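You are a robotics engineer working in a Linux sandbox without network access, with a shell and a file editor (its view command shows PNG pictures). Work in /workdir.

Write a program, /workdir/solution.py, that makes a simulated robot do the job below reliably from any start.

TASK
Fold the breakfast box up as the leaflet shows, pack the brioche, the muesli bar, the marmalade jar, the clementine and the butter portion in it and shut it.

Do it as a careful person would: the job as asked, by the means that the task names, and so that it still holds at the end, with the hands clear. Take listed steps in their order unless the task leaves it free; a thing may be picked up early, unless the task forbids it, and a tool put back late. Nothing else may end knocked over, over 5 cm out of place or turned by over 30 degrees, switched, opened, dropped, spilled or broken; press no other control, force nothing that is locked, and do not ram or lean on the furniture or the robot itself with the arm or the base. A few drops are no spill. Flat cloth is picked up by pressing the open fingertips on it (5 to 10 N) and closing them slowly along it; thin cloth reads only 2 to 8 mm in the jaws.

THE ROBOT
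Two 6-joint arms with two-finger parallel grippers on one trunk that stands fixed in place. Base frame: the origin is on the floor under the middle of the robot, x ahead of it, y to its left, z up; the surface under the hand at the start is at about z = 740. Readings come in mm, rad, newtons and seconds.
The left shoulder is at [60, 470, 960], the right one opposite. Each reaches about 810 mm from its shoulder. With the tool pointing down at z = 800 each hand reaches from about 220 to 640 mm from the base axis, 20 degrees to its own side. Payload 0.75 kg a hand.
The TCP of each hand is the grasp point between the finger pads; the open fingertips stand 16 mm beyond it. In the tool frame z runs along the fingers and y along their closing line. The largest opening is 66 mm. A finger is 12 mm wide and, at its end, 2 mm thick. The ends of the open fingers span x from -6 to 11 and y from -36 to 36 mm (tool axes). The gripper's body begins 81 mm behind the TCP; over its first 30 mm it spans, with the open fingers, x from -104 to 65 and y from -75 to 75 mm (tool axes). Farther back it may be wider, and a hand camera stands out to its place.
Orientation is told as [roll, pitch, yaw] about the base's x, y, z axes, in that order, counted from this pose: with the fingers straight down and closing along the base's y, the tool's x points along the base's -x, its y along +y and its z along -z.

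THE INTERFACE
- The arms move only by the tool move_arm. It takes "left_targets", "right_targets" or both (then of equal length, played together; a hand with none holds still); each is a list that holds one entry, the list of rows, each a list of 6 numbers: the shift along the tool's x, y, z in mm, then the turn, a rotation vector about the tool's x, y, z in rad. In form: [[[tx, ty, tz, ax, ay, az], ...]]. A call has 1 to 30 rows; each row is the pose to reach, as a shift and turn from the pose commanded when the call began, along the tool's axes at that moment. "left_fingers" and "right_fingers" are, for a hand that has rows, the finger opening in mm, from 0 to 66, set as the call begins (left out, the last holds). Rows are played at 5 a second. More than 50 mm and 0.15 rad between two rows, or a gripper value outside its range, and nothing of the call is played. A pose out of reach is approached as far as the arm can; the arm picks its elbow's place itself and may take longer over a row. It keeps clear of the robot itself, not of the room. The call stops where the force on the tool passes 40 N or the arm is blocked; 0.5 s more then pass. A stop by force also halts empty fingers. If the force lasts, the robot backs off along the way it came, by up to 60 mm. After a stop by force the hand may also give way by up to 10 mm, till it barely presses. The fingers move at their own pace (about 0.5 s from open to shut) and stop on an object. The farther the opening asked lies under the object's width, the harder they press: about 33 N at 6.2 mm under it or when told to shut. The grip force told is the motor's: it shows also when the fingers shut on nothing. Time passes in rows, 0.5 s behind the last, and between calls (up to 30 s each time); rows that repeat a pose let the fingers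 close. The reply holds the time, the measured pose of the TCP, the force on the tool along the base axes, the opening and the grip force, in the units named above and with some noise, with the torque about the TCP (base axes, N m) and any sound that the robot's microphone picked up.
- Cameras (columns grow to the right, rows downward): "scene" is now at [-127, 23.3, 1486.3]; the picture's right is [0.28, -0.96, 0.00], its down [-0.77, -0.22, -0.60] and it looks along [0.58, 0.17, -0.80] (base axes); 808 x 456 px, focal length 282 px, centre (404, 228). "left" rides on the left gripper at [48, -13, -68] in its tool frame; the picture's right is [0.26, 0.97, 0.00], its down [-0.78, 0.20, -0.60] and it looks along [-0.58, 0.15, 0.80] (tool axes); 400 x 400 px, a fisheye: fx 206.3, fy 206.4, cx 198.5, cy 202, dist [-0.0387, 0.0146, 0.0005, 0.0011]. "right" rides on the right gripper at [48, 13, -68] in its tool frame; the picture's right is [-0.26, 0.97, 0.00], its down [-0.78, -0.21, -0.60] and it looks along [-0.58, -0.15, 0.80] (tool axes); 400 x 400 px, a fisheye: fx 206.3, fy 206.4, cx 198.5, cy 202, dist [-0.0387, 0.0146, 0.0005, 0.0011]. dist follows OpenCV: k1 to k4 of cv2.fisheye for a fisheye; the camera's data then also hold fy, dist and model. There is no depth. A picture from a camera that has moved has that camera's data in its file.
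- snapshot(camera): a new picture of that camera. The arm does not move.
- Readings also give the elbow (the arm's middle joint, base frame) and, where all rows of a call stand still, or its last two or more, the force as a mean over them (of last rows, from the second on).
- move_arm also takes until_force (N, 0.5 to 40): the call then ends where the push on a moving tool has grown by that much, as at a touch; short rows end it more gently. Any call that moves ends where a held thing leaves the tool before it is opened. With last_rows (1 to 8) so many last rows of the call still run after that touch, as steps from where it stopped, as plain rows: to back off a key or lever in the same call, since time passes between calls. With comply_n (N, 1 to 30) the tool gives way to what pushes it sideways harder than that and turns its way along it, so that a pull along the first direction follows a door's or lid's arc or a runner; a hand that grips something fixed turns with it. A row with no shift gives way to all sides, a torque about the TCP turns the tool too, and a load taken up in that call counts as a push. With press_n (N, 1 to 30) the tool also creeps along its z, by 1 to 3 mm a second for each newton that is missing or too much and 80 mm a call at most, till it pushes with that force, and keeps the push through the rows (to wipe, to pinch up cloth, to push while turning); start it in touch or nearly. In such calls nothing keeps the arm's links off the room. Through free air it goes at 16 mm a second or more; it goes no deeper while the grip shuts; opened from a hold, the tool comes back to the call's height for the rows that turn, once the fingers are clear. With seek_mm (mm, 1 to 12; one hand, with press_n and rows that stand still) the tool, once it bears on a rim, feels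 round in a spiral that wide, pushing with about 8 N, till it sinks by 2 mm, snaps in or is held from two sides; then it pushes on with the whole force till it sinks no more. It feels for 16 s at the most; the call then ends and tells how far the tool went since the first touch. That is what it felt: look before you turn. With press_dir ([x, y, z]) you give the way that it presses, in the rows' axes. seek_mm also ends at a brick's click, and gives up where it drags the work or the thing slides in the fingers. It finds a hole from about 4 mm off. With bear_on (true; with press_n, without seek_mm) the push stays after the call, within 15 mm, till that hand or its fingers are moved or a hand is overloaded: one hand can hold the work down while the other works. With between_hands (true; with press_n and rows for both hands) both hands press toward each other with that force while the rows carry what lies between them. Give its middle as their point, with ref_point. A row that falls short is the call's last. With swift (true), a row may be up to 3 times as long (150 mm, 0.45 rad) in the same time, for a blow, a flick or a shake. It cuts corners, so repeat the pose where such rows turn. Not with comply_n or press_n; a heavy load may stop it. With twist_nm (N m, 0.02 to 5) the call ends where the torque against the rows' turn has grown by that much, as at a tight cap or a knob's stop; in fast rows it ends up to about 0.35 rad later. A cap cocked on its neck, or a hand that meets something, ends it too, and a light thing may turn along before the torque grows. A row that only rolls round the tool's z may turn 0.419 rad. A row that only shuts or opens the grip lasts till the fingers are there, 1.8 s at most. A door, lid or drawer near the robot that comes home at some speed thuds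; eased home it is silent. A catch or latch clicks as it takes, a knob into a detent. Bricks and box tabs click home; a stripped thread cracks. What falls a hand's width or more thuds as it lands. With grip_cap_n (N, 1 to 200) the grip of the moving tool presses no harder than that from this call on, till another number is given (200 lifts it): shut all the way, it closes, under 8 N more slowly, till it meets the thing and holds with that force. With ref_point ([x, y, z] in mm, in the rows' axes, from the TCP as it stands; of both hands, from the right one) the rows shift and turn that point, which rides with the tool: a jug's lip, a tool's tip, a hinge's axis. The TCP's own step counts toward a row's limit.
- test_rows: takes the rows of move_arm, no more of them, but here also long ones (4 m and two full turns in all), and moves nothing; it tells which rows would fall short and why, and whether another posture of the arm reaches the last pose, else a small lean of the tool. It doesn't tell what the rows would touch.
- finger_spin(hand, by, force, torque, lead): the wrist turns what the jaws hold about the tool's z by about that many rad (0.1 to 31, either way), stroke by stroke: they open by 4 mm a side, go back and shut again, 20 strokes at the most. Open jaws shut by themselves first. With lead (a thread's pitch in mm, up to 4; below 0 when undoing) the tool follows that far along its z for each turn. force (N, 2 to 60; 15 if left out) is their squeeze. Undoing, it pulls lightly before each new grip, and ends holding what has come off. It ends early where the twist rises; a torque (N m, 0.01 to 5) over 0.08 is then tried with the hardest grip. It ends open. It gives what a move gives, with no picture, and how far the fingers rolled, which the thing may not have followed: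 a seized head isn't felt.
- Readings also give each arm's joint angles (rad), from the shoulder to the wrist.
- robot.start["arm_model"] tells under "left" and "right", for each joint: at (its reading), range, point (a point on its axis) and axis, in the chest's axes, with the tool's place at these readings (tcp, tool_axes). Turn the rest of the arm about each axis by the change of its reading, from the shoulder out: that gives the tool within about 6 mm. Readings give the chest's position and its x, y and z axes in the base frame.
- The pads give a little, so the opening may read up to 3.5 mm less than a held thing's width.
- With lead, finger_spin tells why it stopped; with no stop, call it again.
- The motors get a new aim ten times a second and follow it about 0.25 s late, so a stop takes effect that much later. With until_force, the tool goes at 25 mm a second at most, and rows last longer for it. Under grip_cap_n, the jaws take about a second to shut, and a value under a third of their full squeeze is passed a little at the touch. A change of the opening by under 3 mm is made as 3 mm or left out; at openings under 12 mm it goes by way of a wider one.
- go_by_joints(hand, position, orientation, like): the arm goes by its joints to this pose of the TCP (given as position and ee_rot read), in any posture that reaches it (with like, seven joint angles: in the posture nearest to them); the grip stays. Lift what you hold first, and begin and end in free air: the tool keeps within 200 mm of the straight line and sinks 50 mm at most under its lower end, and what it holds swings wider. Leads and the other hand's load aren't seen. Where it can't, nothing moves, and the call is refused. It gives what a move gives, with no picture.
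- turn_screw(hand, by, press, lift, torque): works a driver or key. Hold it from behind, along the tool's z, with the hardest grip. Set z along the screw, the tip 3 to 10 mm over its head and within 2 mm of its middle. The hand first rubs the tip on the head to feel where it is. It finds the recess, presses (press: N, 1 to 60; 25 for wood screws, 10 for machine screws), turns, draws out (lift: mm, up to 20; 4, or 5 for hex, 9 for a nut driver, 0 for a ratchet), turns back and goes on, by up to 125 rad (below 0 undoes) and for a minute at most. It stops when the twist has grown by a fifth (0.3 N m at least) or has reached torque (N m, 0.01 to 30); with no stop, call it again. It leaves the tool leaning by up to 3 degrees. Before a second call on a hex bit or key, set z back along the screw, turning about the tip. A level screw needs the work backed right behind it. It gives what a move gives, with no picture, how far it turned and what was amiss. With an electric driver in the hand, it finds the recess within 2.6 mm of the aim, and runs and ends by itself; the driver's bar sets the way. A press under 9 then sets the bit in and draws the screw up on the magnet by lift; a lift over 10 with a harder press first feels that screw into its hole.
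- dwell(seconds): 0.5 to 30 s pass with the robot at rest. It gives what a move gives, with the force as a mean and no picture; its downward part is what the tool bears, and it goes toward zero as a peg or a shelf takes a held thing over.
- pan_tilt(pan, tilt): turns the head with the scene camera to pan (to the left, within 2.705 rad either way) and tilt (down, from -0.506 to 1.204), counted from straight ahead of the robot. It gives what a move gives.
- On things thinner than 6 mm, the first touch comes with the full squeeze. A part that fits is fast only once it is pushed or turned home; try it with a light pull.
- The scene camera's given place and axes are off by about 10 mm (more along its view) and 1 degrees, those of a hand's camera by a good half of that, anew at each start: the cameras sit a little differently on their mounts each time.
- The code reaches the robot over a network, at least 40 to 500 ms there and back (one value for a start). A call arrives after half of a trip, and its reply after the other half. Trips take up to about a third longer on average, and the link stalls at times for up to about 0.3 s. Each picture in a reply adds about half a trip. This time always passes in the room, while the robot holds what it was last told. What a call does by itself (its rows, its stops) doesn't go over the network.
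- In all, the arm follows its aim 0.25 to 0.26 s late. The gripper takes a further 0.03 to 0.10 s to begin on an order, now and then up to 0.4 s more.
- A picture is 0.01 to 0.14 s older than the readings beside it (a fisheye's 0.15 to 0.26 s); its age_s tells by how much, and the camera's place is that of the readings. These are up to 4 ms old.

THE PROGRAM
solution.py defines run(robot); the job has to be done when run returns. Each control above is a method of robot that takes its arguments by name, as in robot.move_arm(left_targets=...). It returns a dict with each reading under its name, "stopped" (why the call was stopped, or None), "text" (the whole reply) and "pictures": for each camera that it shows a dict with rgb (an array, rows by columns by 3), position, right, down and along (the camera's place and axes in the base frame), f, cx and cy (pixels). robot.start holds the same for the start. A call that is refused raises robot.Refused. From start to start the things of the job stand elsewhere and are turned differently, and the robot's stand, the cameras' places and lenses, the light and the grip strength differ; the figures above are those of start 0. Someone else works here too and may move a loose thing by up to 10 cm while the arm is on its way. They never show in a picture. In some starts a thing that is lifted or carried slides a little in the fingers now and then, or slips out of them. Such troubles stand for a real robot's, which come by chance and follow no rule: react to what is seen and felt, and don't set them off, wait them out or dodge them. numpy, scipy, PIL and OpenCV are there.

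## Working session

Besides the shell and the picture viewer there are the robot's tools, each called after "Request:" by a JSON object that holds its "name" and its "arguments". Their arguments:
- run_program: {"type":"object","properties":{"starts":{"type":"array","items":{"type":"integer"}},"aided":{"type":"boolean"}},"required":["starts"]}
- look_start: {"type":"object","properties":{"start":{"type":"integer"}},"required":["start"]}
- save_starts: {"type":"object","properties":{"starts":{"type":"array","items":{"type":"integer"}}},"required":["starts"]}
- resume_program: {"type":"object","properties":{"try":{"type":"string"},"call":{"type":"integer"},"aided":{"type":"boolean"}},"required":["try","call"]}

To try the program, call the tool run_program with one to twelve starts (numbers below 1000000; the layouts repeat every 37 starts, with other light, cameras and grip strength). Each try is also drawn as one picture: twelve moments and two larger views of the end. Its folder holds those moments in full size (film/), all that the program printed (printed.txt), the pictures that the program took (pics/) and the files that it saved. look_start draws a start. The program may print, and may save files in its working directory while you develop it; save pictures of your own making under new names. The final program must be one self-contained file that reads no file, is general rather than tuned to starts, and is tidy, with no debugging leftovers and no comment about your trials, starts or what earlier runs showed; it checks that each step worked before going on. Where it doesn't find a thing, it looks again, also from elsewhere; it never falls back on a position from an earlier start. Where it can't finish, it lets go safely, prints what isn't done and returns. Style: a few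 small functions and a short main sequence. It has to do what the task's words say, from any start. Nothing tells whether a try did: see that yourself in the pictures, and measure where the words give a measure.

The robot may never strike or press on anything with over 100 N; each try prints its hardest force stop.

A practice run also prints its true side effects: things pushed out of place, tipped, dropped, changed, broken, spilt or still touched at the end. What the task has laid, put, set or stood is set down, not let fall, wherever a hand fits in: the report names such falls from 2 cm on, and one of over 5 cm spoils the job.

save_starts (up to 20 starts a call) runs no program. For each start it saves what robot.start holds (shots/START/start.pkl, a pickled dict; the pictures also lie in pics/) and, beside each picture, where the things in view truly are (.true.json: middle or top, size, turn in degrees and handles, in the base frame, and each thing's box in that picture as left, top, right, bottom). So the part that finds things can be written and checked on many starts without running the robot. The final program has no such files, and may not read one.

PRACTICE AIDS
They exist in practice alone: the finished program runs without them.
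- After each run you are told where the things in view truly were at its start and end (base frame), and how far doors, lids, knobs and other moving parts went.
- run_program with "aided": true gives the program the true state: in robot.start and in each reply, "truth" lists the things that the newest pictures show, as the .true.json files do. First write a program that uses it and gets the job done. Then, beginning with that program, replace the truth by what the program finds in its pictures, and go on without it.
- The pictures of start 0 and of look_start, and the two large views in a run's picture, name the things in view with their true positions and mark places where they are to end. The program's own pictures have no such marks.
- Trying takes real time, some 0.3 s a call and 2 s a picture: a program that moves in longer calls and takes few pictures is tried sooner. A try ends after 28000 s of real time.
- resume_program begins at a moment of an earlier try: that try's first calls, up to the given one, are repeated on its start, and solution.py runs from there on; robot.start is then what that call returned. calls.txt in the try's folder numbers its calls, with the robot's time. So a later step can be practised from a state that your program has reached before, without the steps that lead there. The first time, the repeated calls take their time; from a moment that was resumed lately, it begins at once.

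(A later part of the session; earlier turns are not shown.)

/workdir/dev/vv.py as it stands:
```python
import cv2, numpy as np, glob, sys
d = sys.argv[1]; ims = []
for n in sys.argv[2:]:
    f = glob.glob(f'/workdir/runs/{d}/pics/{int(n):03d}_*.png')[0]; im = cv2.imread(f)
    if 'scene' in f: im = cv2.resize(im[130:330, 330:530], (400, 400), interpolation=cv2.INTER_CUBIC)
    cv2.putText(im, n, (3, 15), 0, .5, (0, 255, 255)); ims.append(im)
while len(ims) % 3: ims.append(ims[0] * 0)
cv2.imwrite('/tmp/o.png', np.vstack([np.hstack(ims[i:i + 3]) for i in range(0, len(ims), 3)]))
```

View /tmp/o.png

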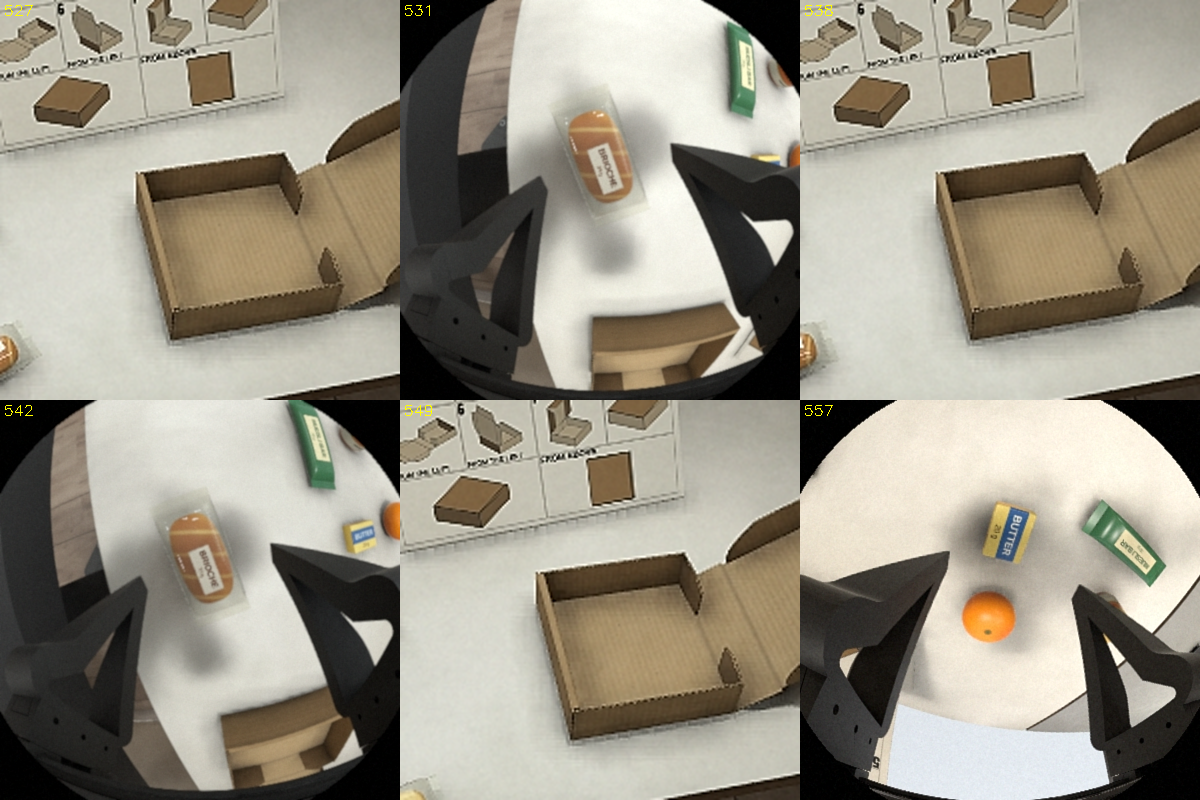

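```bash
cd /workdir && cat > solution.py <<'E'
def run(robot):
    def say(r):
        print({k: r[k] for k in ("right_position", "right_ee_rot", "right_opening", "right_finger_force")}, r.get("stopped"),
              [(t["name"][:4], t["centre"], t.get("tilt")) for t in r.get("truth") or [] if t["name"] in ("muesli bar", "brioche")])
    say(robot.start)
    say(robot.dwell(seconds=0.5))
    r = robot.snapshot(camera="right"); print([(t["name"][:4], t["centre"], t.get("tilt")) for t in r.get("truth") or [] if t["name"] in ("muesli bar", "brioche")])
    robot.snapshot(camera="scene")
E
grep -h "grip hand\|set hand" runs/127_start5[6-9]/log.txt | cut -c1-170 | head -50
```

```text
grip hand[  1.  -2. -13.] box[226. 405.  19.] yaw-2 tilt2 g3.7 e[-1 -1 -4] F[-8  3  4] o48 box[395, -159, 741] 0 t0 flap=78 
set hand[  1.   0. -11.] box[-44.  50.  25.] yaw-36 tilt8 g2.5 e[ 1 -2  3] F[-2  3  6] o48 box[395, -159, 741] 0 t0 
grip hand[ 0. -1. -4.] box[ 49. 325.   8.] yaw-88 tilt0 g4.5 e[ 1  1 -2] F[0 1 3] o30 box[393, -158, 741] 0 t0 
set hand[ 0.  0. -5.] box[-112.  222.    8.] yaw90 tilt0 g4.4 e[ 1  1 -2] F[-1  1  2] o30 box[393, -158, 741] 0 t0 
grip hand[ 6. -1. -7.] box[-112.  219.    8.] yaw-89 tilt0 g5.4 e[ 2 -2 -5] F[3 7 7] o41 box[393, -158, 741] 0 t0 
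set hand[ 6.  0. -7.] box[ 70. -39.  11.] yaw90 tilt0 g4.7 e[ 2  0 -1] F[0 0 4] o42 box[393, -158, 741] 0 t0 
grip hand[  1.   1. -11.] box[190. 325.  20.] yaw70 tilt0 g6.3 e[-3  0 -5] F[-13   8   1] o39 box[393, -158, 741] 0 t0 
set hand[  1.  -0. -11.] box[-109.  223.   20.] yaw-85 tilt1 g6.0 e[ 1  0 -1] F[ 2 -1  5] o39 box[393, -158, 741] 0 t0 
grip hand[ -3.   1. -15.] box[-108.  224.   20.] yaw-85 tilt0 g9.1 e[ 1 -4 -9] F[1 3 2] o39 box[393, -158, 741] 0 t0 
set hand[ -4.  -1. -16.] box[44. 47. 25.] yaw-85 tilt0 g9.4 e[ 0 -1 -1] F[1 0 1] o39 box[393, -158, 741] 0 t0 
grip hand[ 3.  0. -8.] box[100. 425.  17.] yaw38 tilt0 g4.9 e[-1  0 -2] F[ 2 -2  1] o52 box[393, -158, 741] 0 t0 
set hand[ 2.  1. -8.] box[-112.  220.   17.] yaw90 tilt0 g5.5 e[ 1  1 -1] F[0 0 4] o52 box[393, -158, 741] 0 t0 
grip hand[ -1.   0. -11.] box[-112.  220.   17.] yaw90 tilt0 g4.1 e[ 1 -2 -5] F[ -4 -10   2] o51 box[393, -158, 741] 0 t0 
set hand[ -2.   0. -12.] box[-18. -60.  22.] yaw1 tilt0 g3.7 e[ 0 -2  0] F[0 0 2] o51 box[393, -158, 741] 0 t0 
grip hand[-10.   0.   0.] box[175. 240.   9.] yaw8 tilt0 g4.7 e[ 1 -1 -1] F[-7  8  2] o33 box[393, -158, 741] 0 t0 
set hand[-10.  -0.   0.] box[-19. 183.   9.] yaw1 tilt0 g4.9 e[ 0  3 -2] F[-2  4  3] o33 box[393, -158, 741] 0 t0 
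grip hand[ 2.  1. -7.] box[-20. 182.   9.] yaw1 tilt0 g4.5 e[-1 -2 -4] F[ -5 -10   2] o33 box[393, -158, 741] 0 t0 
set hand[ 1. -1. -8.] box[-11.   1.  13.] yaw-0 tilt0 g4.2 e[-1 -2 -1] F[1 1 2] o33 box[393, -158, 741] 0 t0 
grip hand[ -4.  -0. -14.] box[-99. 326.  19.] yaw58 tilt1 g4.0 e[-5  1 -6] F[1 0 1] o48 box[418, -271, 742] -21 t0 
set hand[ -4.  -0. -14.] box[-127.  483.   19.] yaw28 tilt2 g4.4 e[-4  2 -1] F[0 0 2] o48 box[418, -271, 742] -21 t0 
grip hand[  2.  -0. -11.] box[135. 266.  20.] yaw45 tilt0 g7.2 e[ 2  0 -3] F[-3 -3  4] o39 box[424, -284, 742] 0 t0 farFE=84 
set hand[  1.  -0. -10.] box[-147.  201.   20.] yaw-75 tilt0 g7.7 e[ 1 -3 -1] F[-2 -7  8] o39 box[424, -284, 742] 0 t0 nearBE=85 
grip hand[  1.  -1. -11.] box[-161.  116.   20.] yaw-83 tilt0 g6.6 e[ 0 -2 -5] F[-1  0  0] o39 box[452, -178, 741] 7 t0 
set hand[  1.   0. -11.] box[42. 48. 23.] yaw14 tilt0 g6.9 e[ 1  0 -1] F[1 1 2] o39 box[452, -178, 741] 7 t0 
grip hand[ -1.   0. -13.] box[-98. 262.  17.] yaw30 tilt0 g4.2 e[ 1  0 -7] F[4 7 3] o50 box[452, -178, 741] 7 t0 
set hand[  0.   0. -13.] box[-20. -58.  21.] yaw-1 tilt1 g4.6 e[-1 -1 -1] F[0 0 3] o50 box[452, -178, 741] 7 t0 
grip hand[ 1.  0. -5.] box[-57. 393.   8.] yaw-32 tilt0 g4.4 e[ 0  2 -3] F[ 1 -2  2] o30 box[452, -178, 741] 7 t0 flap=79 
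set hand[ 0. -0. -5.] box[-143.  262.    8.] yaw83 tilt0 g3.7 e[ 2  2 -1] F[-4  7  6] o30 box[452, -178, 741] 7 t0 
grip hand[ 5. -1. -7.] box[-144.  259.    8.] yaw82 tilt0 g3.6 e[ 1 -2 -5] F[-2 -5  3] o42 box[452, -178, 741] 7 t0 
set hand[ 5. -0. -7.] box[ 60. -42.  12.] yaw-90 tilt0 g3.0 e[ 0  0 -1] F[1 0 2] o42 box[452, -178, 741] 7 t0 
grip hand[ -3.  -1. -12.] box[ 69. 401.  19.] yaw-0 tilt0 g4.3 e[-1  3 -4] F[-1  0  3] o48 box[452, -179, 741] 7 t0 
set hand[ -2.  -1. -12.] box[-126.  260.   19.] yaw-60 tilt0 g4.2 e[ 0  1 -1] F[0 1 5] o48 box[452, -179, 741] 7 t0 
grip hand[  3.  -1. -17.] box[-125.  261.   20.] yaw-61 tilt3 g3.4 e[ 2 -3 -8] F[ -6 -13   0] o47 box[452, -179, 741] 7 t0 
set hand[  4.   0. -17.] box[-41.  47.  23.] yaw66 tilt3 g3.4 e[ 1 -1 -2] F[1 2 2] o47 box[452, -179, 741] 7 t0 
grip hand[-3. -0. -6.] box[208. 320.   9.] yaw-54 tilt0 g3.6 e[ 0  1 -4] F[-2  2  2] o33 box[452, -179, 741] 7 t0 
set hand[-2. -1. -6.] box[-125.  257.    9.] yaw-36 tilt0 g3.7 e[ 1 -1 -2] F[-2  2  3] o33 box[452, -179, 741] 7 t0 
grip hand[ 6. -1. -8.] box[-128.  254.    9.] yaw-37 tilt1 g4.3 e[ 0 -4 -5] F[ -6 -12   2] o33 box[452, -179, 741] 7 t0 
set hand[ 6. -0. -8.] box[-14.  -4.  14.] yaw-1 tilt1 g3.7 e[ 0 -2  0] F[1 0 2] o33 box[452, -179, 741] 7 t0 
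grip hand[-53.  13.   4.] box[ 46. 267.   8.] yaw-22 tilt0 g18.9 e[ 1 -2  6] F[ 2 -1  1] o0 box[440, -166, 741] 6 t0 flap=78 
set hand[-53.  13.   4.] box[ 46. 267.   8.] yaw-22 tilt0 g18.9 e[ 1 -2  6] F[ 2 -1  1] o0 box[440, -166, 741] 6 t0 
grip hand[-5.  0. -3.] box[ 52. 266.   8.] yaw-23 tilt0 g3.9 e[3 1 0] F[-2 -4  4] o43 box[440, -166, 741] 6 t0 
set hand[-5. -1. -6.] box[ 64. -44.  14.] yaw87 tilt0 g3.1 e[ 2 -1 -1] F[-3 -2  3] o43 box[438, -166, 741] 6 t0 
grip hand[-0.  0. -6.] box[ 34. 337.  20.] yaw-56 tilt0 g7.7 e[0 0 0] F[ 0 -1  2] o39 box[438, -166, 741] 6 t0 
set hand[-1. -1. -6.] box[-108.  239.   23.] yaw-56 tilt1 g7.6 e[2 1 2] F[ 1 -1  3] o39 box[438, -166, 741] 6 t0 
grip hand[ -4.  -0. -16.] box[-107.  239.   22.] yaw-55 tilt0 g7.2 e[ 1 -4 -8] F[ -6 -13   1] o39 box[438, -166, 741] 6 t0 
set hand[ -3.   1. -17.] box[43. 48. 26.] yaw-79 tilt1 g7.1 e[ 0 -1 -2] F[0 1 2] o39 box[438, -166, 741] 6 t0 
grip hand[ -2.  -1. -13.] box[195. 330.  19.] yaw1 tilt1 g3.4 e[ 0  1 -4] F[1 0 2] o49 box[438, -166, 741] 6 t0 
set hand[ -1.   1. -12.] box[-130.  238.   20.] yaw-58 tilt1 g3.1 e[0 0 0] F[ 0 -2  2] o49 box[438, -166, 741] 6 t0 
grip hand[ -3.  -1. -14.] box[-129.  239.   19.] yaw-59 tilt1 g5.3 e[ 0 -2 -6] F[0 0 0] o47 box[438, -166, 741] 6 t0 
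set hand[ -4.   0. -15.] box[-42.  48.  24.] yaw-82 tilt1 g5.1 e[0 0 0] F[1 1 2] o47 box[438, -166, 741] 6 t0 
```

Request:
{"name": "resume_program", "arguments": {"try": "129_start112", "call": 681, "aided": true}}

```text
start 112: the program ran to its end; ended at 1815 s after 3 calls; force stops 0; side effects: bb bar is still touched; brioche was let fall 4 cm into its place; picture: runs/131_start112/film.png
truly, at the start (base frame, mm): breakfast box middle [452.0, -145.0, 741.0], turned 169.0 degrees; brioche middle [305.0, 127.0, 757.0], turned -62.0 degrees; breakfast box inside top [451.0, -147.0, 743.0], turned 169.0 degrees; muesli bar middle [440.0, 258.0, 749.0], turned -86.0 degrees; marmalade jar middle [509.0, 284.0, 760.0], turned 15.0 degrees; clementine middle [574.0, 181.0, 759.0], turned 60.0 degrees; butter portion middle [498.0, 153.0, 748.0], turned 16.0 degrees; breakfast box right side middle [323.0, -120.0, 741.0], turned to 0.0 degrees (shut 90.0, open 0.0); breakfast box right front ear middle [347.0, 0.0, 741.0], turned to -0.0 degrees (shut 90.0, open 0.0); breakfast box front wall middle [476.0, -22.0, 741.0], turned to -0.0 degrees (shut 90.0, open 0.0); breakfast box right back ear middle [300.0, -240.0, 741.0], turned to 0.0 degrees (shut 90.0, open 0.0); breakfast box wall top middle [482.0, 10.0, 741.0], turned to -0.0 degrees (shut 90.0, open 0.0); breakfast box inner wall middle [488.0, 41.0, 741.0], turned to -0.0 degrees (shut 90.0, open 0.0); breakfast box back wall middle [427.0, -269.0, 741.0], turned to -0.0 degrees (shut 90.0, open 0.0); breakfast box left side middle [580.0, -171.0, 741.0], turned to 0.0 degrees (shut 90.0, open 0.0); breakfast box left front ear middle [603.0, -50.0, 741.0], turned to -0.0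 degrees (shut 90.0, open 0.0)
truly, at the end (base frame, mm): breakfast box middle [437.0, -163.0, 741.0], turned -174.0 degrees; brioche middle [241.0, 115.0, 757.0], turned -68.0 degrees; breakfast box inside top [437.0, -165.0, 743.0], turned -174.0 degrees; muesli bar middle [403.0, -75.0, 831.0], turned 106.0 degrees; marmalade jar middle [473.0, -113.0, 763.0], turned -70.0 degrees; clementine middle [390.0, -120.0, 762.0], turned -173.0 degrees; butter portion middle [504.0, -198.0, 751.0], turned -84.0 degrees; breakfast box wall top middle [427.0, -70.0, 800.0], turned to 82.2 degrees (shut 90.0, open 0.0); breakfast box inner wall middle [427.0, -74.0, 772.0], turned to 97.0 degrees (shut 90.0, open 0.0); breakfast box front wall middle [426.0, -67.0, 771.0], turned to 89.6 degrees (shut 90.0, open 0.0); breakfast box right front ear middle [355.0, -78.0, 771.0], turned to 89.6 degrees (shut 90.0, open 0.0); breakfast box left front ear middle [498.0, -63.0, 771.0], turned to 89.6 degrees (shut 90.0, open 0.0); breakfast box right side middle [336.0, -174.0, 771.0], turned to 89.7 degrees (shut 90.0, open 0.0); breakfast box left side middle [538.0, -152.0, 771.0], turned to 89.7 degrees (shut 90.0, open 0.0); breakfast box right back ear middle [375.0, -266.0, 771.0], turned to 86.3 degrees (shut 90.0, open 0.0); breakfast box left back ear middle [519.0, -250.0, 771.0], turned to 85.6 degrees (shut 90.0, open 0.0)
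truly, parts that move: breakfast box right side turns from 90 (shut) to 0 (open) degrees: 0 at the start, -1.5 to 146.3 on the way, 89.7 at the end; breakfast box right front ear turns from 90 (shut) to 0 (open) degrees: -0 at the start, -24.5 to 149.5 on the way, 89.6 at the end; breakfast box front wall turns from 90 (shut) to 0 (open) degrees: -0 at the start, -2.5 to 91.2 on the way, 89.6 at the end; breakfast box right back ear turns from 90 (shut) to 0 (open) degrees: 0 at the start, -23.6 to 149.8 on the way, 86.3 at the end; breakfast box wall top turns from 90 (shut) to 0 (open) degrees: -0 at the start, -1 to 94.1 on the way, 82.2 at the end; breakfast box inner wall turns from 90 (shut) to 0 (open) degrees: -0 at the start, -0.8 to 120.3 on the way, 97 at the end; breakfast box back wall turns from 90 (shut) to 0 (open) degrees: -0 at the start, -0.8 to 89 on the way, 29.7 at the end; breakfast box left side turns from 90 (shut) to 0 (open) degrees: 0 at the start, -0.9 to 145 on the way, 89.7 at the end
{'right_position': [402.5, -72.4, 840.3], 'right_ee_rot': [0.038, -0.031, 1.791], 'right_opening': 33.0, 'right_finger_force': 3.2} None [('brio', [241.0, 115.0, 757.0], 178), ('mues', [404.0, -75.0, 831.0], 11)]
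{'right_position': [402.1, -72.9, 840.2], 'right_ee_rot': [0.042, -0.03, 1.785], 'right_opening': 33.0, 'right_finger_force': 2.8} None [('brio', [241.0, 115.0, 757.0], 178), ('mues', [403.0, -75.0, 831.0], 11)]
[('brio', [241.0, 115.0, 757.0], 178), ('mues', [403.0, -75.0, 831.0], 11)]
```

Request:
{"name": "resume_program", "arguments": {"try": "129_start112", "call": 511, "aided": true}}

```text
start 112: the program ran to its end; ended at 1310 s after 3 calls; force stops 0; side effects: bb brioche is still touched; picture: runs/132_start112/film.png
truly, at the start (base frame, mm): breakfast box middle [452.0, -145.0, 741.0], turned 169.0 degrees; brioche middle [305.0, 127.0, 757.0], turned -62.0 degrees; breakfast box inside top [451.0, -147.0, 743.0], turned 169.0 degrees; muesli bar middle [440.0, 258.0, 749.0], turned -86.0 degrees; marmalade jar middle [509.0, 284.0, 760.0], turned 15.0 degrees; clementine middle [574.0, 181.0, 759.0], turned 60.0 degrees; butter portion middle [498.0, 153.0, 748.0], turned 16.0 degrees; breakfast box right side middle [323.0, -120.0, 741.0], turned to 0.0 degrees (shut 90.0, open 0.0); breakfast box right front ear middle [347.0, 0.0, 741.0], turned to -0.0 degrees (shut 90.0, open 0.0); breakfast box front wall middle [476.0, -22.0, 741.0], turned to -0.0 degrees (shut 90.0, open 0.0); breakfast box right back ear middle [300.0, -240.0, 741.0], turned to 0.0 degrees (shut 90.0, open 0.0); breakfast box wall top middle [482.0, 10.0, 741.0], turned to -0.0 degrees (shut 90.0, open 0.0); breakfast box inner wall middle [488.0, 41.0, 741.0], turned to -0.0 degrees (shut 90.0, open 0.0); breakfast box back wall middle [427.0, -269.0, 741.0], turned to -0.0 degrees (shut 90.0, open 0.0); breakfast box left side middle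 [580.0, -171.0, 741.0], turned to 0.0 degrees (shut 90.0, open 0.0); breakfast box left front ear middle [603.0, -50.0, 741.0], turned to -0.0 degrees (shut 90.0, open 0.0)
truly, at the end (base frame, mm): breakfast box middle [437.0, -163.0, 741.0], turned -174.0 degrees; brioche middle [309.0, 129.0, 757.0], turned -74.0 degrees; breakfast box inside top [437.0, -165.0, 743.0], turned -174.0 degrees; muesli bar middle [440.0, 258.0, 749.0], turned -86.0 degrees; marmalade jar middle [509.0, 284.0, 760.0], turned 15.0 degrees; clementine middle [574.0, 181.0, 759.0], turned 60.0 degrees; butter portion middle [498.0, 153.0, 748.0], turned 16.0 degrees; breakfast box right front ear middle [355.0, -78.0, 771.0], turned to 89.6 degrees (shut 90.0, open 0.0); breakfast box front wall middle [426.0, -67.0, 771.0], turned to 89.6 degrees (shut 90.0, open 0.0); breakfast box wall top middle [427.0, -70.0, 800.0], turned to 82.2 degrees (shut 90.0, open 0.0); breakfast box inner wall middle [427.0, -74.0, 772.0], turned to 97.0 degrees (shut 90.0, open 0.0); breakfast box left front ear middle [498.0, -63.0, 771.0], turned to 89.6 degrees (shut 90.0, open 0.0); breakfast box right side middle [336.0, -174.0, 771.0], turned to 89.7 degrees (shut 90.0, open 0.0); breakfast box left side middle [538.0, -152.0, 771.0], turned to 89.7 degrees (shut 90.0, open 0.0); name card middle [364.0, 627.0, 766.0], turned -84.0 degrees; breakfast box right back ear middle [375.0, -266.0, 771.0], turned to 86.3 degrees (shut 90.0, open 0.0)
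truly, parts that move: breakfast box right side turns from 90 (shut) to 0 (open) degrees: 0 at the start, -1.5 to 146.3 on the way, 89.7 at the end; breakfast box right front ear turns from 90 (shut) to 0 (open) degrees: -0 at the start, -24.5 to 149.5 on the way, 89.6 at the end; breakfast box front wall turns from 90 (shut) to 0 (open) degrees: -0 at the start, -2.5 to 91.2 on the way, 89.6 at the end; breakfast box right back ear turns from 90 (shut) to 0 (open) degrees: 0 at the start, -23.6 to 149.8 on the way, 86.3 at the end; breakfast box wall top turns from 90 (shut) to 0 (open) degrees: -0 at the start, -1 to 94.1 on the way, 82.2 at the end; breakfast box inner wall turns from 90 (shut) to 0 (open) degrees: -0 at the start, -0.8 to 120.3 on the way, 97 at the end; breakfast box back wall turns from 90 (shut) to 0 (open) degrees: -0 at the start, -0.8 to 89 on the way, 29.7 at the end; breakfast box left side turns from 90 (shut) to 0 (open) degrees: 0 at the start, -0.9 to 145 on the way, 89.7 at the end
{'right_position': [314.6, 118.5, 761.2], 'right_ee_rot': [0.07, 0.331, -1.333], 'right_opening': 51.2, 'right_finger_force': 4.1} None [('brio', [309.0, 129.0, 757.0], 0), ('mues', [440.0, 258.0, 749.0], 0)]
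{'right_position': [314.6, 118.5, 761.2], 'right_ee_rot': [0.07, 0.331, -1.333], 'right_opening': 51.2, 'right_finger_force': 4.1} None [('brio', [309.0, 129.0, 757.0], 0), ('mues', [440.0, 258.0, 749.0], 0)]
[('brio', [309.0, 129.0, 757.0], 0), ('mues', [440.0, 258.0, 749.0], 0)]
```

```bash
cd /workdir && cp /tmp/sol_129.py solution.py && ls runs/129_start121/pics | grep png | sed 's/.png//; s/_scene/s/; s/_right/r/; s/_left/l/' | tr '\n' ' '; cat > dev/vs.py <<'E'
import cv2, numpy as np, glob, sys
d = sys.argv[1]; x0, y0, w, h = map(int, sys.argv[2].split(',')); ims = []
for n in sys.argv[3:]:
    f = glob.glob(f'/workdir/runs/{d}/pics/{int(n):03d}_*.png')[0]; im = cv2.imread(f)
    im = cv2.resize(im[y0:y0 + h, x0:x0 + w] if 'scene' in f else im, (440, 440 * h // w), interpolation=cv2.INTER_CUBIC)
    cv2.putText(im, n, (3, 15), 0, .5, (0, 0, 255)); ims.append(im)
while len(ims) % 3: ims.append(ims[0] * 0)
cv2.imwrite('/tmp/o.png', np.vstack([np.hstack(ims[i:i + 3]) for i in range(0, len(ims), 3)]))
E
```

```text
000l 000r 000s 005s 008l 012l 016l 020l 024l 029r 033r 037r 040r 044r 047s 048s 055l 068s 073l 081s 086l 089l 097s 100r 101s 108r 109s 112r 113s 124r 125s 126s 129r 130s 138r 139s 147r 148s 158r 159s 162r 163s 172r 173s 176r 177s 187r 188s 189s 193l 204s 208r 209s 215r 216s 219r 220s 226r 227s 230r 231s 237r 238s 242r 243s 253r 254s 255s 259r 260s 266r 267s 270r 271s 278r 279s 286r 287s 296r 297s 300r 301s 309r 310s 313r 314s 323r 324s 325s 328r 329s 335r 336s 340r 341s 347r 348s 353l 363s 367l 376s 380l 390s 394l 402s 406l 414s 418l 426s 431l 439s 443l 451s 455r 456s 462r 463s 470s 471s 476l 484s 488l 496s 500l 508s 512l 520s 524l 532s 536l 544s 548l 556s 560l 568s 575r 576s 587r 588s 592r 593s 596r 597s 607r 608s 612r 613s 616r 617s 622r 623s 627r 628s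 632r 633s 640s 641s 646l 655s 659l 668s 671r 672s 678r 679s 683r 684s 690r 691s 698r 699s 710r 711s 716r 717s 720r 721s 726r 727s 735s 
```

```bash
cd /workdir && python dev/vs.py 129_start121 240,190,330,180 48 68 81 97 204 348 363 376 390 402 414 426 439 451 470 484 496 508 568 576 588
```

```text
(no output)
```

View /tmp/o.png

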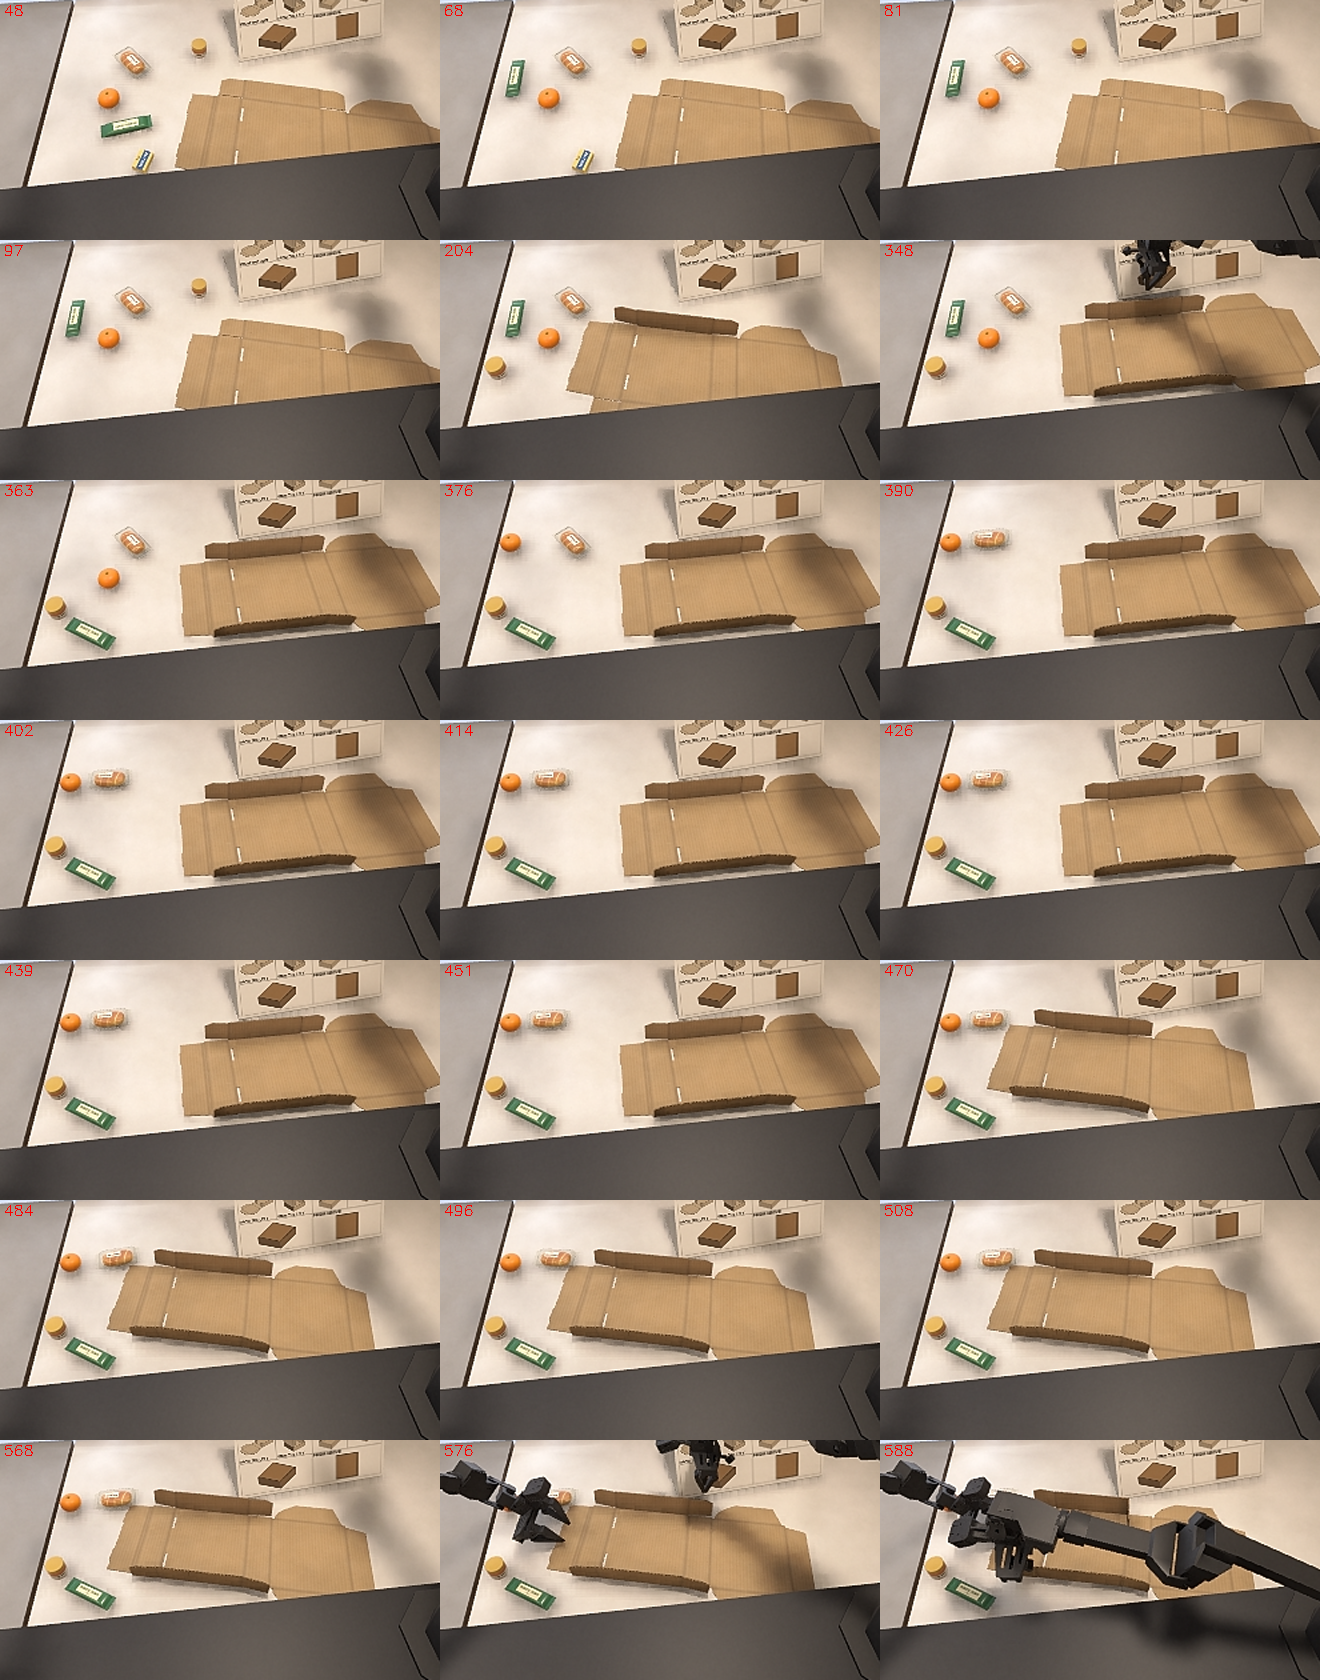

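```bash
cd /workdir && grep -n "print" dev/p3_room.py dev/p5_fold.py | cut -c1-220; for r in runs/*_start10 runs/*_start47 runs/*_start84; do echo $r; grep -h "frame\|Trouble\|Not done\|folded, packed" $r/log.txt $r/printed.txt 2>/dev/null | cut -c1-120 | head -30; done; python dev/vv.py 129_start121 575 587 592 596 607 612 616 622 627 632 073 089
```

```text
runs/109_start10
frame [335. -80. 162.] foot 0.5 [0.5, 2.0] 0s
frame [ 332. -105.  167.] foot 0.4 [0.7, 2.5] 0s
    raise Trouble(f"the {ear} doesn't come off the table")
<run_path>.Trouble: the near front ear doesn't come off the table
runs/111_start10
frame [ 320. -100.  -15.] foot 0.6 [1.0, 2.1] 0s
frame [ 320. -100.  -15.] foot 0.9 [1.0, 2.1] 0s
frame [322. -98. -15.] foot 0.9 [0.8, 1.6, 1.8] 0s
frame [ 365. -140.  -35.] foot 0.5 [-0.4, -0.3, -0.4, 0.9, 1.6] 0s
frame [ 365. -141.  -35.] foot 0.4 [-0.4, -0.3, -0.4, 0.9, 1.3] 0s
frame [ 380. -160.  -28.] foot 0.1 [-0.1, 0.7, -0.3] 0s
frame [ 377. -159.  -28.] foot 0.2 [-0.3, 0.9, -0.2] 0s
frame [ 365. -200.    0.] foot 1.4 [2.6, 0.9, -0.1, -0.1, -0.4, 0.0] 1s
frame [ 366. -202.   -0.] foot 1.5 [2.7, 0.7, -0.1, -0.2, -0.6, -0.0] 1s
frame [ 362. -205.   -1.] foot 1.5 [-0.3, -0.7, 2.8, 2.8, -0.2] 0s
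frame [ 350. -180.    7.] foot 0.3 [0.3, 2.8, -0.3, -0.4, 2.5, 3.5] 0s
frame [ 349. -182.    6.] foot 0.5 [0.2, 2.9, 0.0, -0.6, 2.5, 3.5] 0s
frame [ 350. -180.    7.] foot 2.0 [0.3, 2.8, -0.3, -0.4, 2.5, 3.5] 0s
frame [ 350. -181.    7.] foot 2.0 [0.2, 2.8, -0.3, -0.3, 2.5, 3.5] 0s
frame [ 365. -180.    7.] foot 1.4 [1.2, 3.5] 1s
frame [ 365. -181.    7.] foot 1.4 [1.3, 3.5] 0s
frame [ 365. -178.    7.] foot 1.4 [1.9, 1.8, 3.4] 0s
runs/*_start47
runs/123_start84
Trouble: the near side doesn't come up
The box is folded, packed and shut.
runs/125_start84
runs/127_start84
frame [ 320. -100.  -15.] foot 0.6 [1.0, 2.1] 0s
frame [321. -97. -15.] foot 0.9 [0.9, 2.1] 0s
frame [322. -95. -15.] foot 0.8 [1.0, 1.6, 1.8] 1s
frame [ 365. -140.  -35.] foot 0.5 [-0.4, -0.3, -0.4, 0.9, 1.5] 1s
frame [ 364. -142.  -35.] foot 0.3 [-0.4, -0.2, -0.4, 0.9, 1.5] 1s
frame [ 380. -160.  -28.] foot 0.1 [-0.1, 0.7, -0.3] 1s
frame [ 377. -159.  -29.] foot 0.0 [-0.2, 0.9, -0.2] 1s
frame [ 365. -200.    0.] foot 1.5 [2.6, 0.9, -0.0, -0.0, -0.4, 0.1] 1s
frame [ 364. -200.   -0.] foot 1.5 [2.7, 0.7, -0.1, -0.1, -0.6, 0.0] 1s
frame [ 364. -204.   -0.] foot 1.5 [-0.4, -0.7, 2.7, 2.8, -0.2] 1s
frame [ 354. -163.   -0.] foot 1.8 [3.1, 3.2] 1s
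Trouble: the fingers find no card
frame [ 354. -163.   -0.] foot 1.7 [3.1, 3.2] 1s
Trouble: the fingers find no card
frame [ 354. -163.   -0.] foot 1.7 [3.1, 3.2] 1s
Trouble: the fingers find no card
```

View /tmp/o.png

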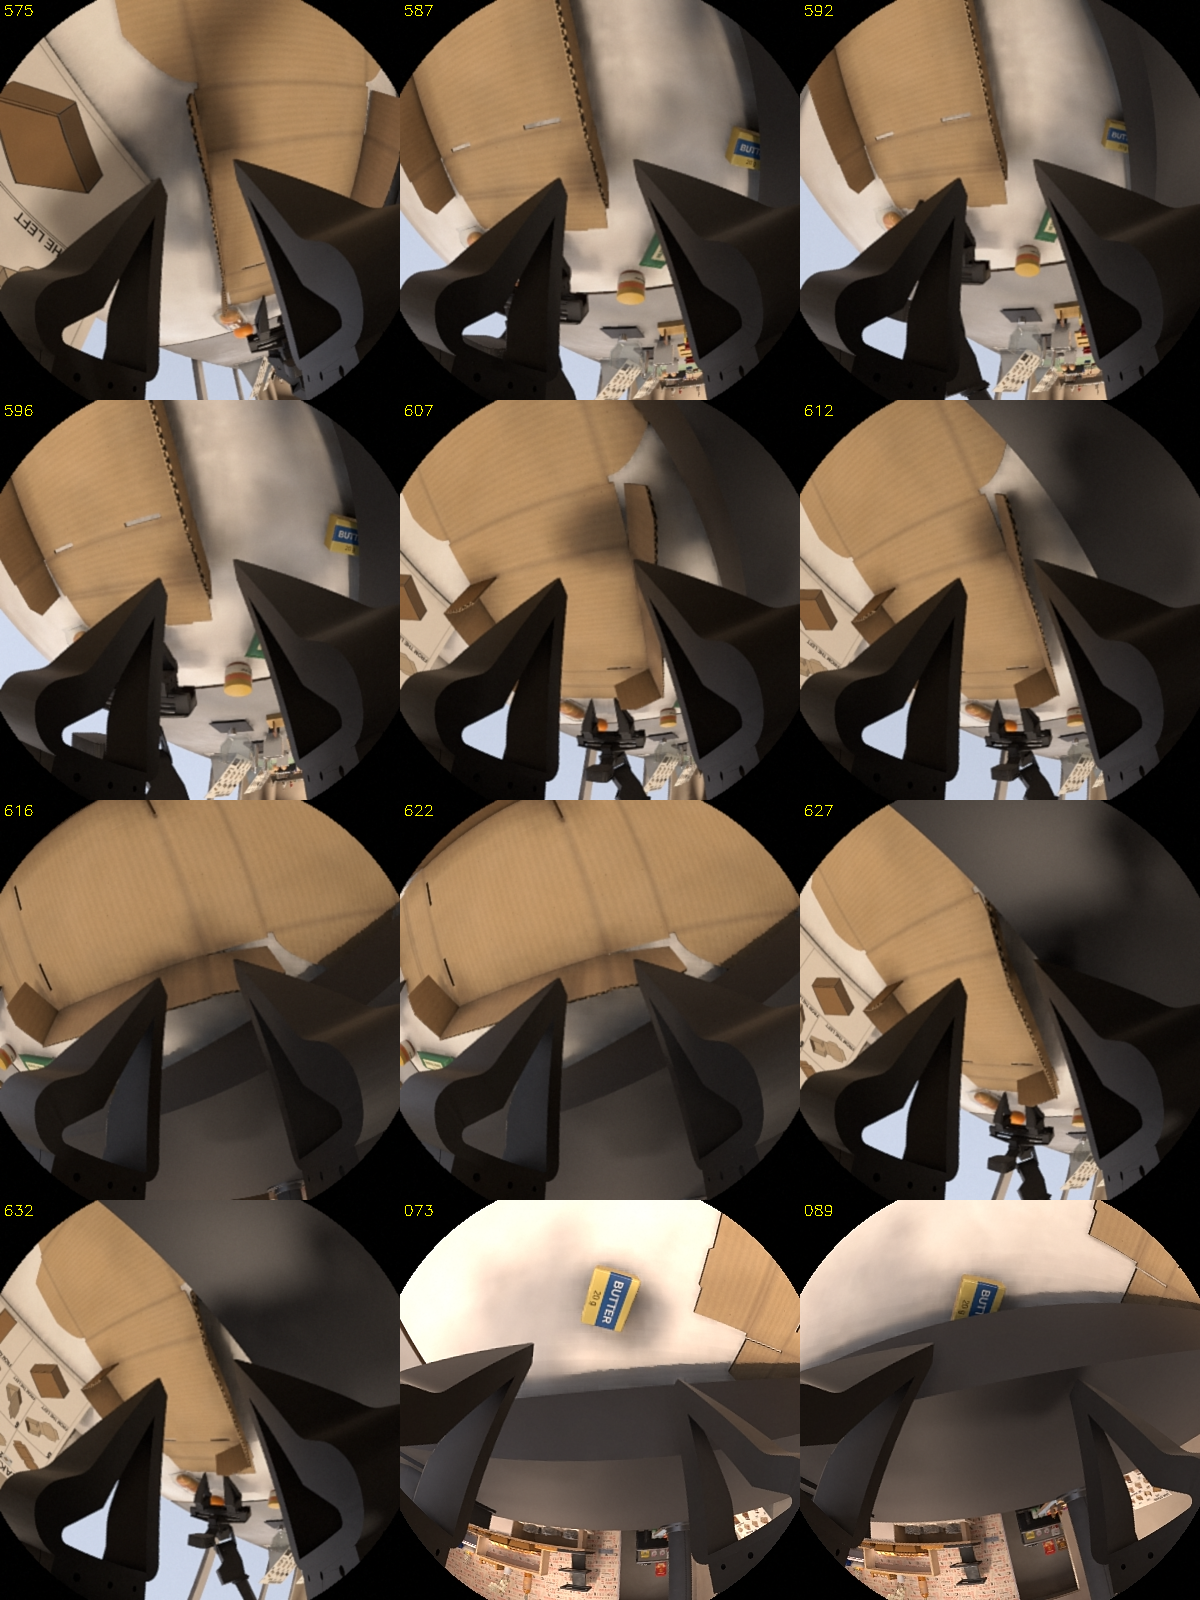

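```bash
cd /workdir; ls; wc -l dev/p*.py; cat final; cat dev/p8_job.py
```

```text
brief
dev
final
last
mk
pics
res
runs
sec
shots
solution.py
start0
view
    6 dev/p0_head.py
  312 dev/p1_arm.py
   82 dev/p2_box.py
   40 dev/p2b_food.py
   78 dev/p3_room.py
  355 dev/p4_see.py
  293 dev/p5_fold.py
  140 dev/p6_front.py
  113 dev/p7_lid.py
  197 dev/p7b_pack.py
   93 dev/p8_job.py
   37 dev/p9_run.py
   20 dev/plan0.py
 1766 total
#!/usr/bin/env python
import re
parts = 'p1_arm p2_box p2b_food p3_room p4_see p5_fold p6_front p7_lid p7b_pack p8_job p9_run'.split()
s = ''.join(open(f'/workdir/dev/{p}.py').read() for p in parts); out = []
D = r'(rp|st|fp|mark|dbg_food|keep)\('
for line in s.split('\n'):
    if re.match(r'\s*' + D, line): continue
    out.append(re.sub(r'; (%s|print\().*$' % D, '', line))
open('/workdir/solution.py', 'w').write(open('/workdir/dev/p0_head.py').read() + '\n'.join(out))


# ---------------------------------------------------------------- the job

def outlooks(arm, target):
    """Varied poses of a hand, well above the table, from which its camera sees the target."""
    way = (target - arm.shoulder)[:2]
    far = np.clip(np.linalg.norm(way) - 30, 420, 610)
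    for radius, swing, height, tilt, roll in ((280, 0, 290, (far - 400) / 7, 0), (far - 40, 14, 200, 20, -85),
                                              (far, 0, 110, 25, -20), (far - 40, -12, 200, 20, 60), (far, 0, 230, 45, 145)):
        p = arm.shoulder[:2] + radius * rz(swing * DEG)[:2, :2] @ unit(way)
        yield reaching(arm, (min(p[0], 460), p[1], TABLE + height), tilt) @ pose(R=rz(-roll * DEG))


class Job:
    """The robot and what it knows of the room and the box."""

    def __init__(self, robot):
        self.body, self.room, self.box, self.head, self.creased = Body(robot), None, None, None, []

    def view(self, arm=None):
        if arm is None:
            return View(self.body.picture("scene"), self.head)
        self.body.wait(0.5)
        return View(self.body.picture(arm.name), arm.forward(arm.q + arm.offsets) @ arm.mount)

    def look(self, arm, ranges={}):
        """Finds the box in the views of a hand and the head. Tells whether it is seen to lie on the table."""
        views = [self.view(arm), self.view()]
        self.box = track(self.box, views, ranges)
        seen, missed = support(self.box, views)
        return missed.sum() < 0.85 * seen.sum()

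    def seek(self, food, view, others, middle=(480, 80), span=400):
        """Looks for a food on the table, where the box and these others aren't. Tells whether it is seen."""
        def vacant(points):
            (x, y, _), eye = apply(inv(self.room.table), points).T, view.frame[:3, 3]
            around = (points + grid((-15, 15), (-15, 15), [food.slab[2] / 2])[:, None]).reshape(-1, 3)
            card = np.sort(first_hit(self.box.frames(), eye, around).reshape(4, -1), 0)[1]
            in_sight = np.isinf(card) & (self.room.gap(np.linspace(points, eye, 16)).min(0) > 0)
            return in_sight & (x > 0) & (x < TABLE_SIZE[0]) & (y < TABLE_SIZE[1]) & (nearest(others, points) > 8)
        frame, clearness = find_food(food, view, vacant, middle, span); dbg_food(self, food, view, frame, clearness)
        seen = clearness > (food.clearness if view.distant else 0.28)
        if seen:
            food.frame = frame
        return seen

    def locate_food(self, views, foods=None):
        """Finds these foods, or those that aren't packed yet, on the table in as many of these views as it takes."""
        foods, found = foods or self.room.loose, []
        for view in views:
            for food in foods:
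                if food not in found and self.seek(food, view, found):
                    found.append(food)
            if len(found) == len(foods):
                break
        return found

    def overviews(self):
        """Views of the table: by the head, and then by the hands from ever new places."""
        yield self.view()
        for arm, target in ((self.body.left, (350, 100, TABLE)), (self.body.right, (500, -100, TABLE))):
            for T in outlooks(arm, target):
                self.body.travel(arm, raised(T, 40), 66)
                view = self.view(arm)
                self.body.retire(arm)
                yield view

    def survey(self):
        body = self.body
        body.play({arm: arm.swing([drawn_up(arm.goal), drawn_up(np.eye(6)[0] * 0.15)]) for arm in body.arms}, free=True)
        for pan in (-0.1, -0.5, 0.3):
            body.robot.pan_tilt(pan=pan, tilt=0.85)
            body.wait(0.5)
            scene = self.view()
            blank, clearness = find_blank(scene)
            if clearness > 0.12:
                break
        else:
            raise Trouble("the blank is not to be seen")
        shots = {arm: [] for arm in body.arms}
        for arm in body.arms:
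            for T in outlooks(arm, apply(blank, (0, 40, 0))):
                body.swing(arm, [arm.joints_for(T)], 66)
                shots[arm].append((self.view(arm), arm.q, arm.opening))
            body.retire(arm)
        self.box = calibrate(scene, blank, shots); keep(self, shots, scene)
        self.head, self.room = scene.frame, Room(find_leaflet(scene), find_table(scene))
        views = [scene] + [shot[0] for arm in shots for shot in shots[arm]]
        moved = separation(track(self.box, [self.view()], {}).frame, self.box.frame)[0] > 10
        if moved or min(support(self.box, [view])[0].sum() for view in views) < 40:
            raise Trouble("the pictures don't agree on where the blank lies")
        self.locate_food(views)
```

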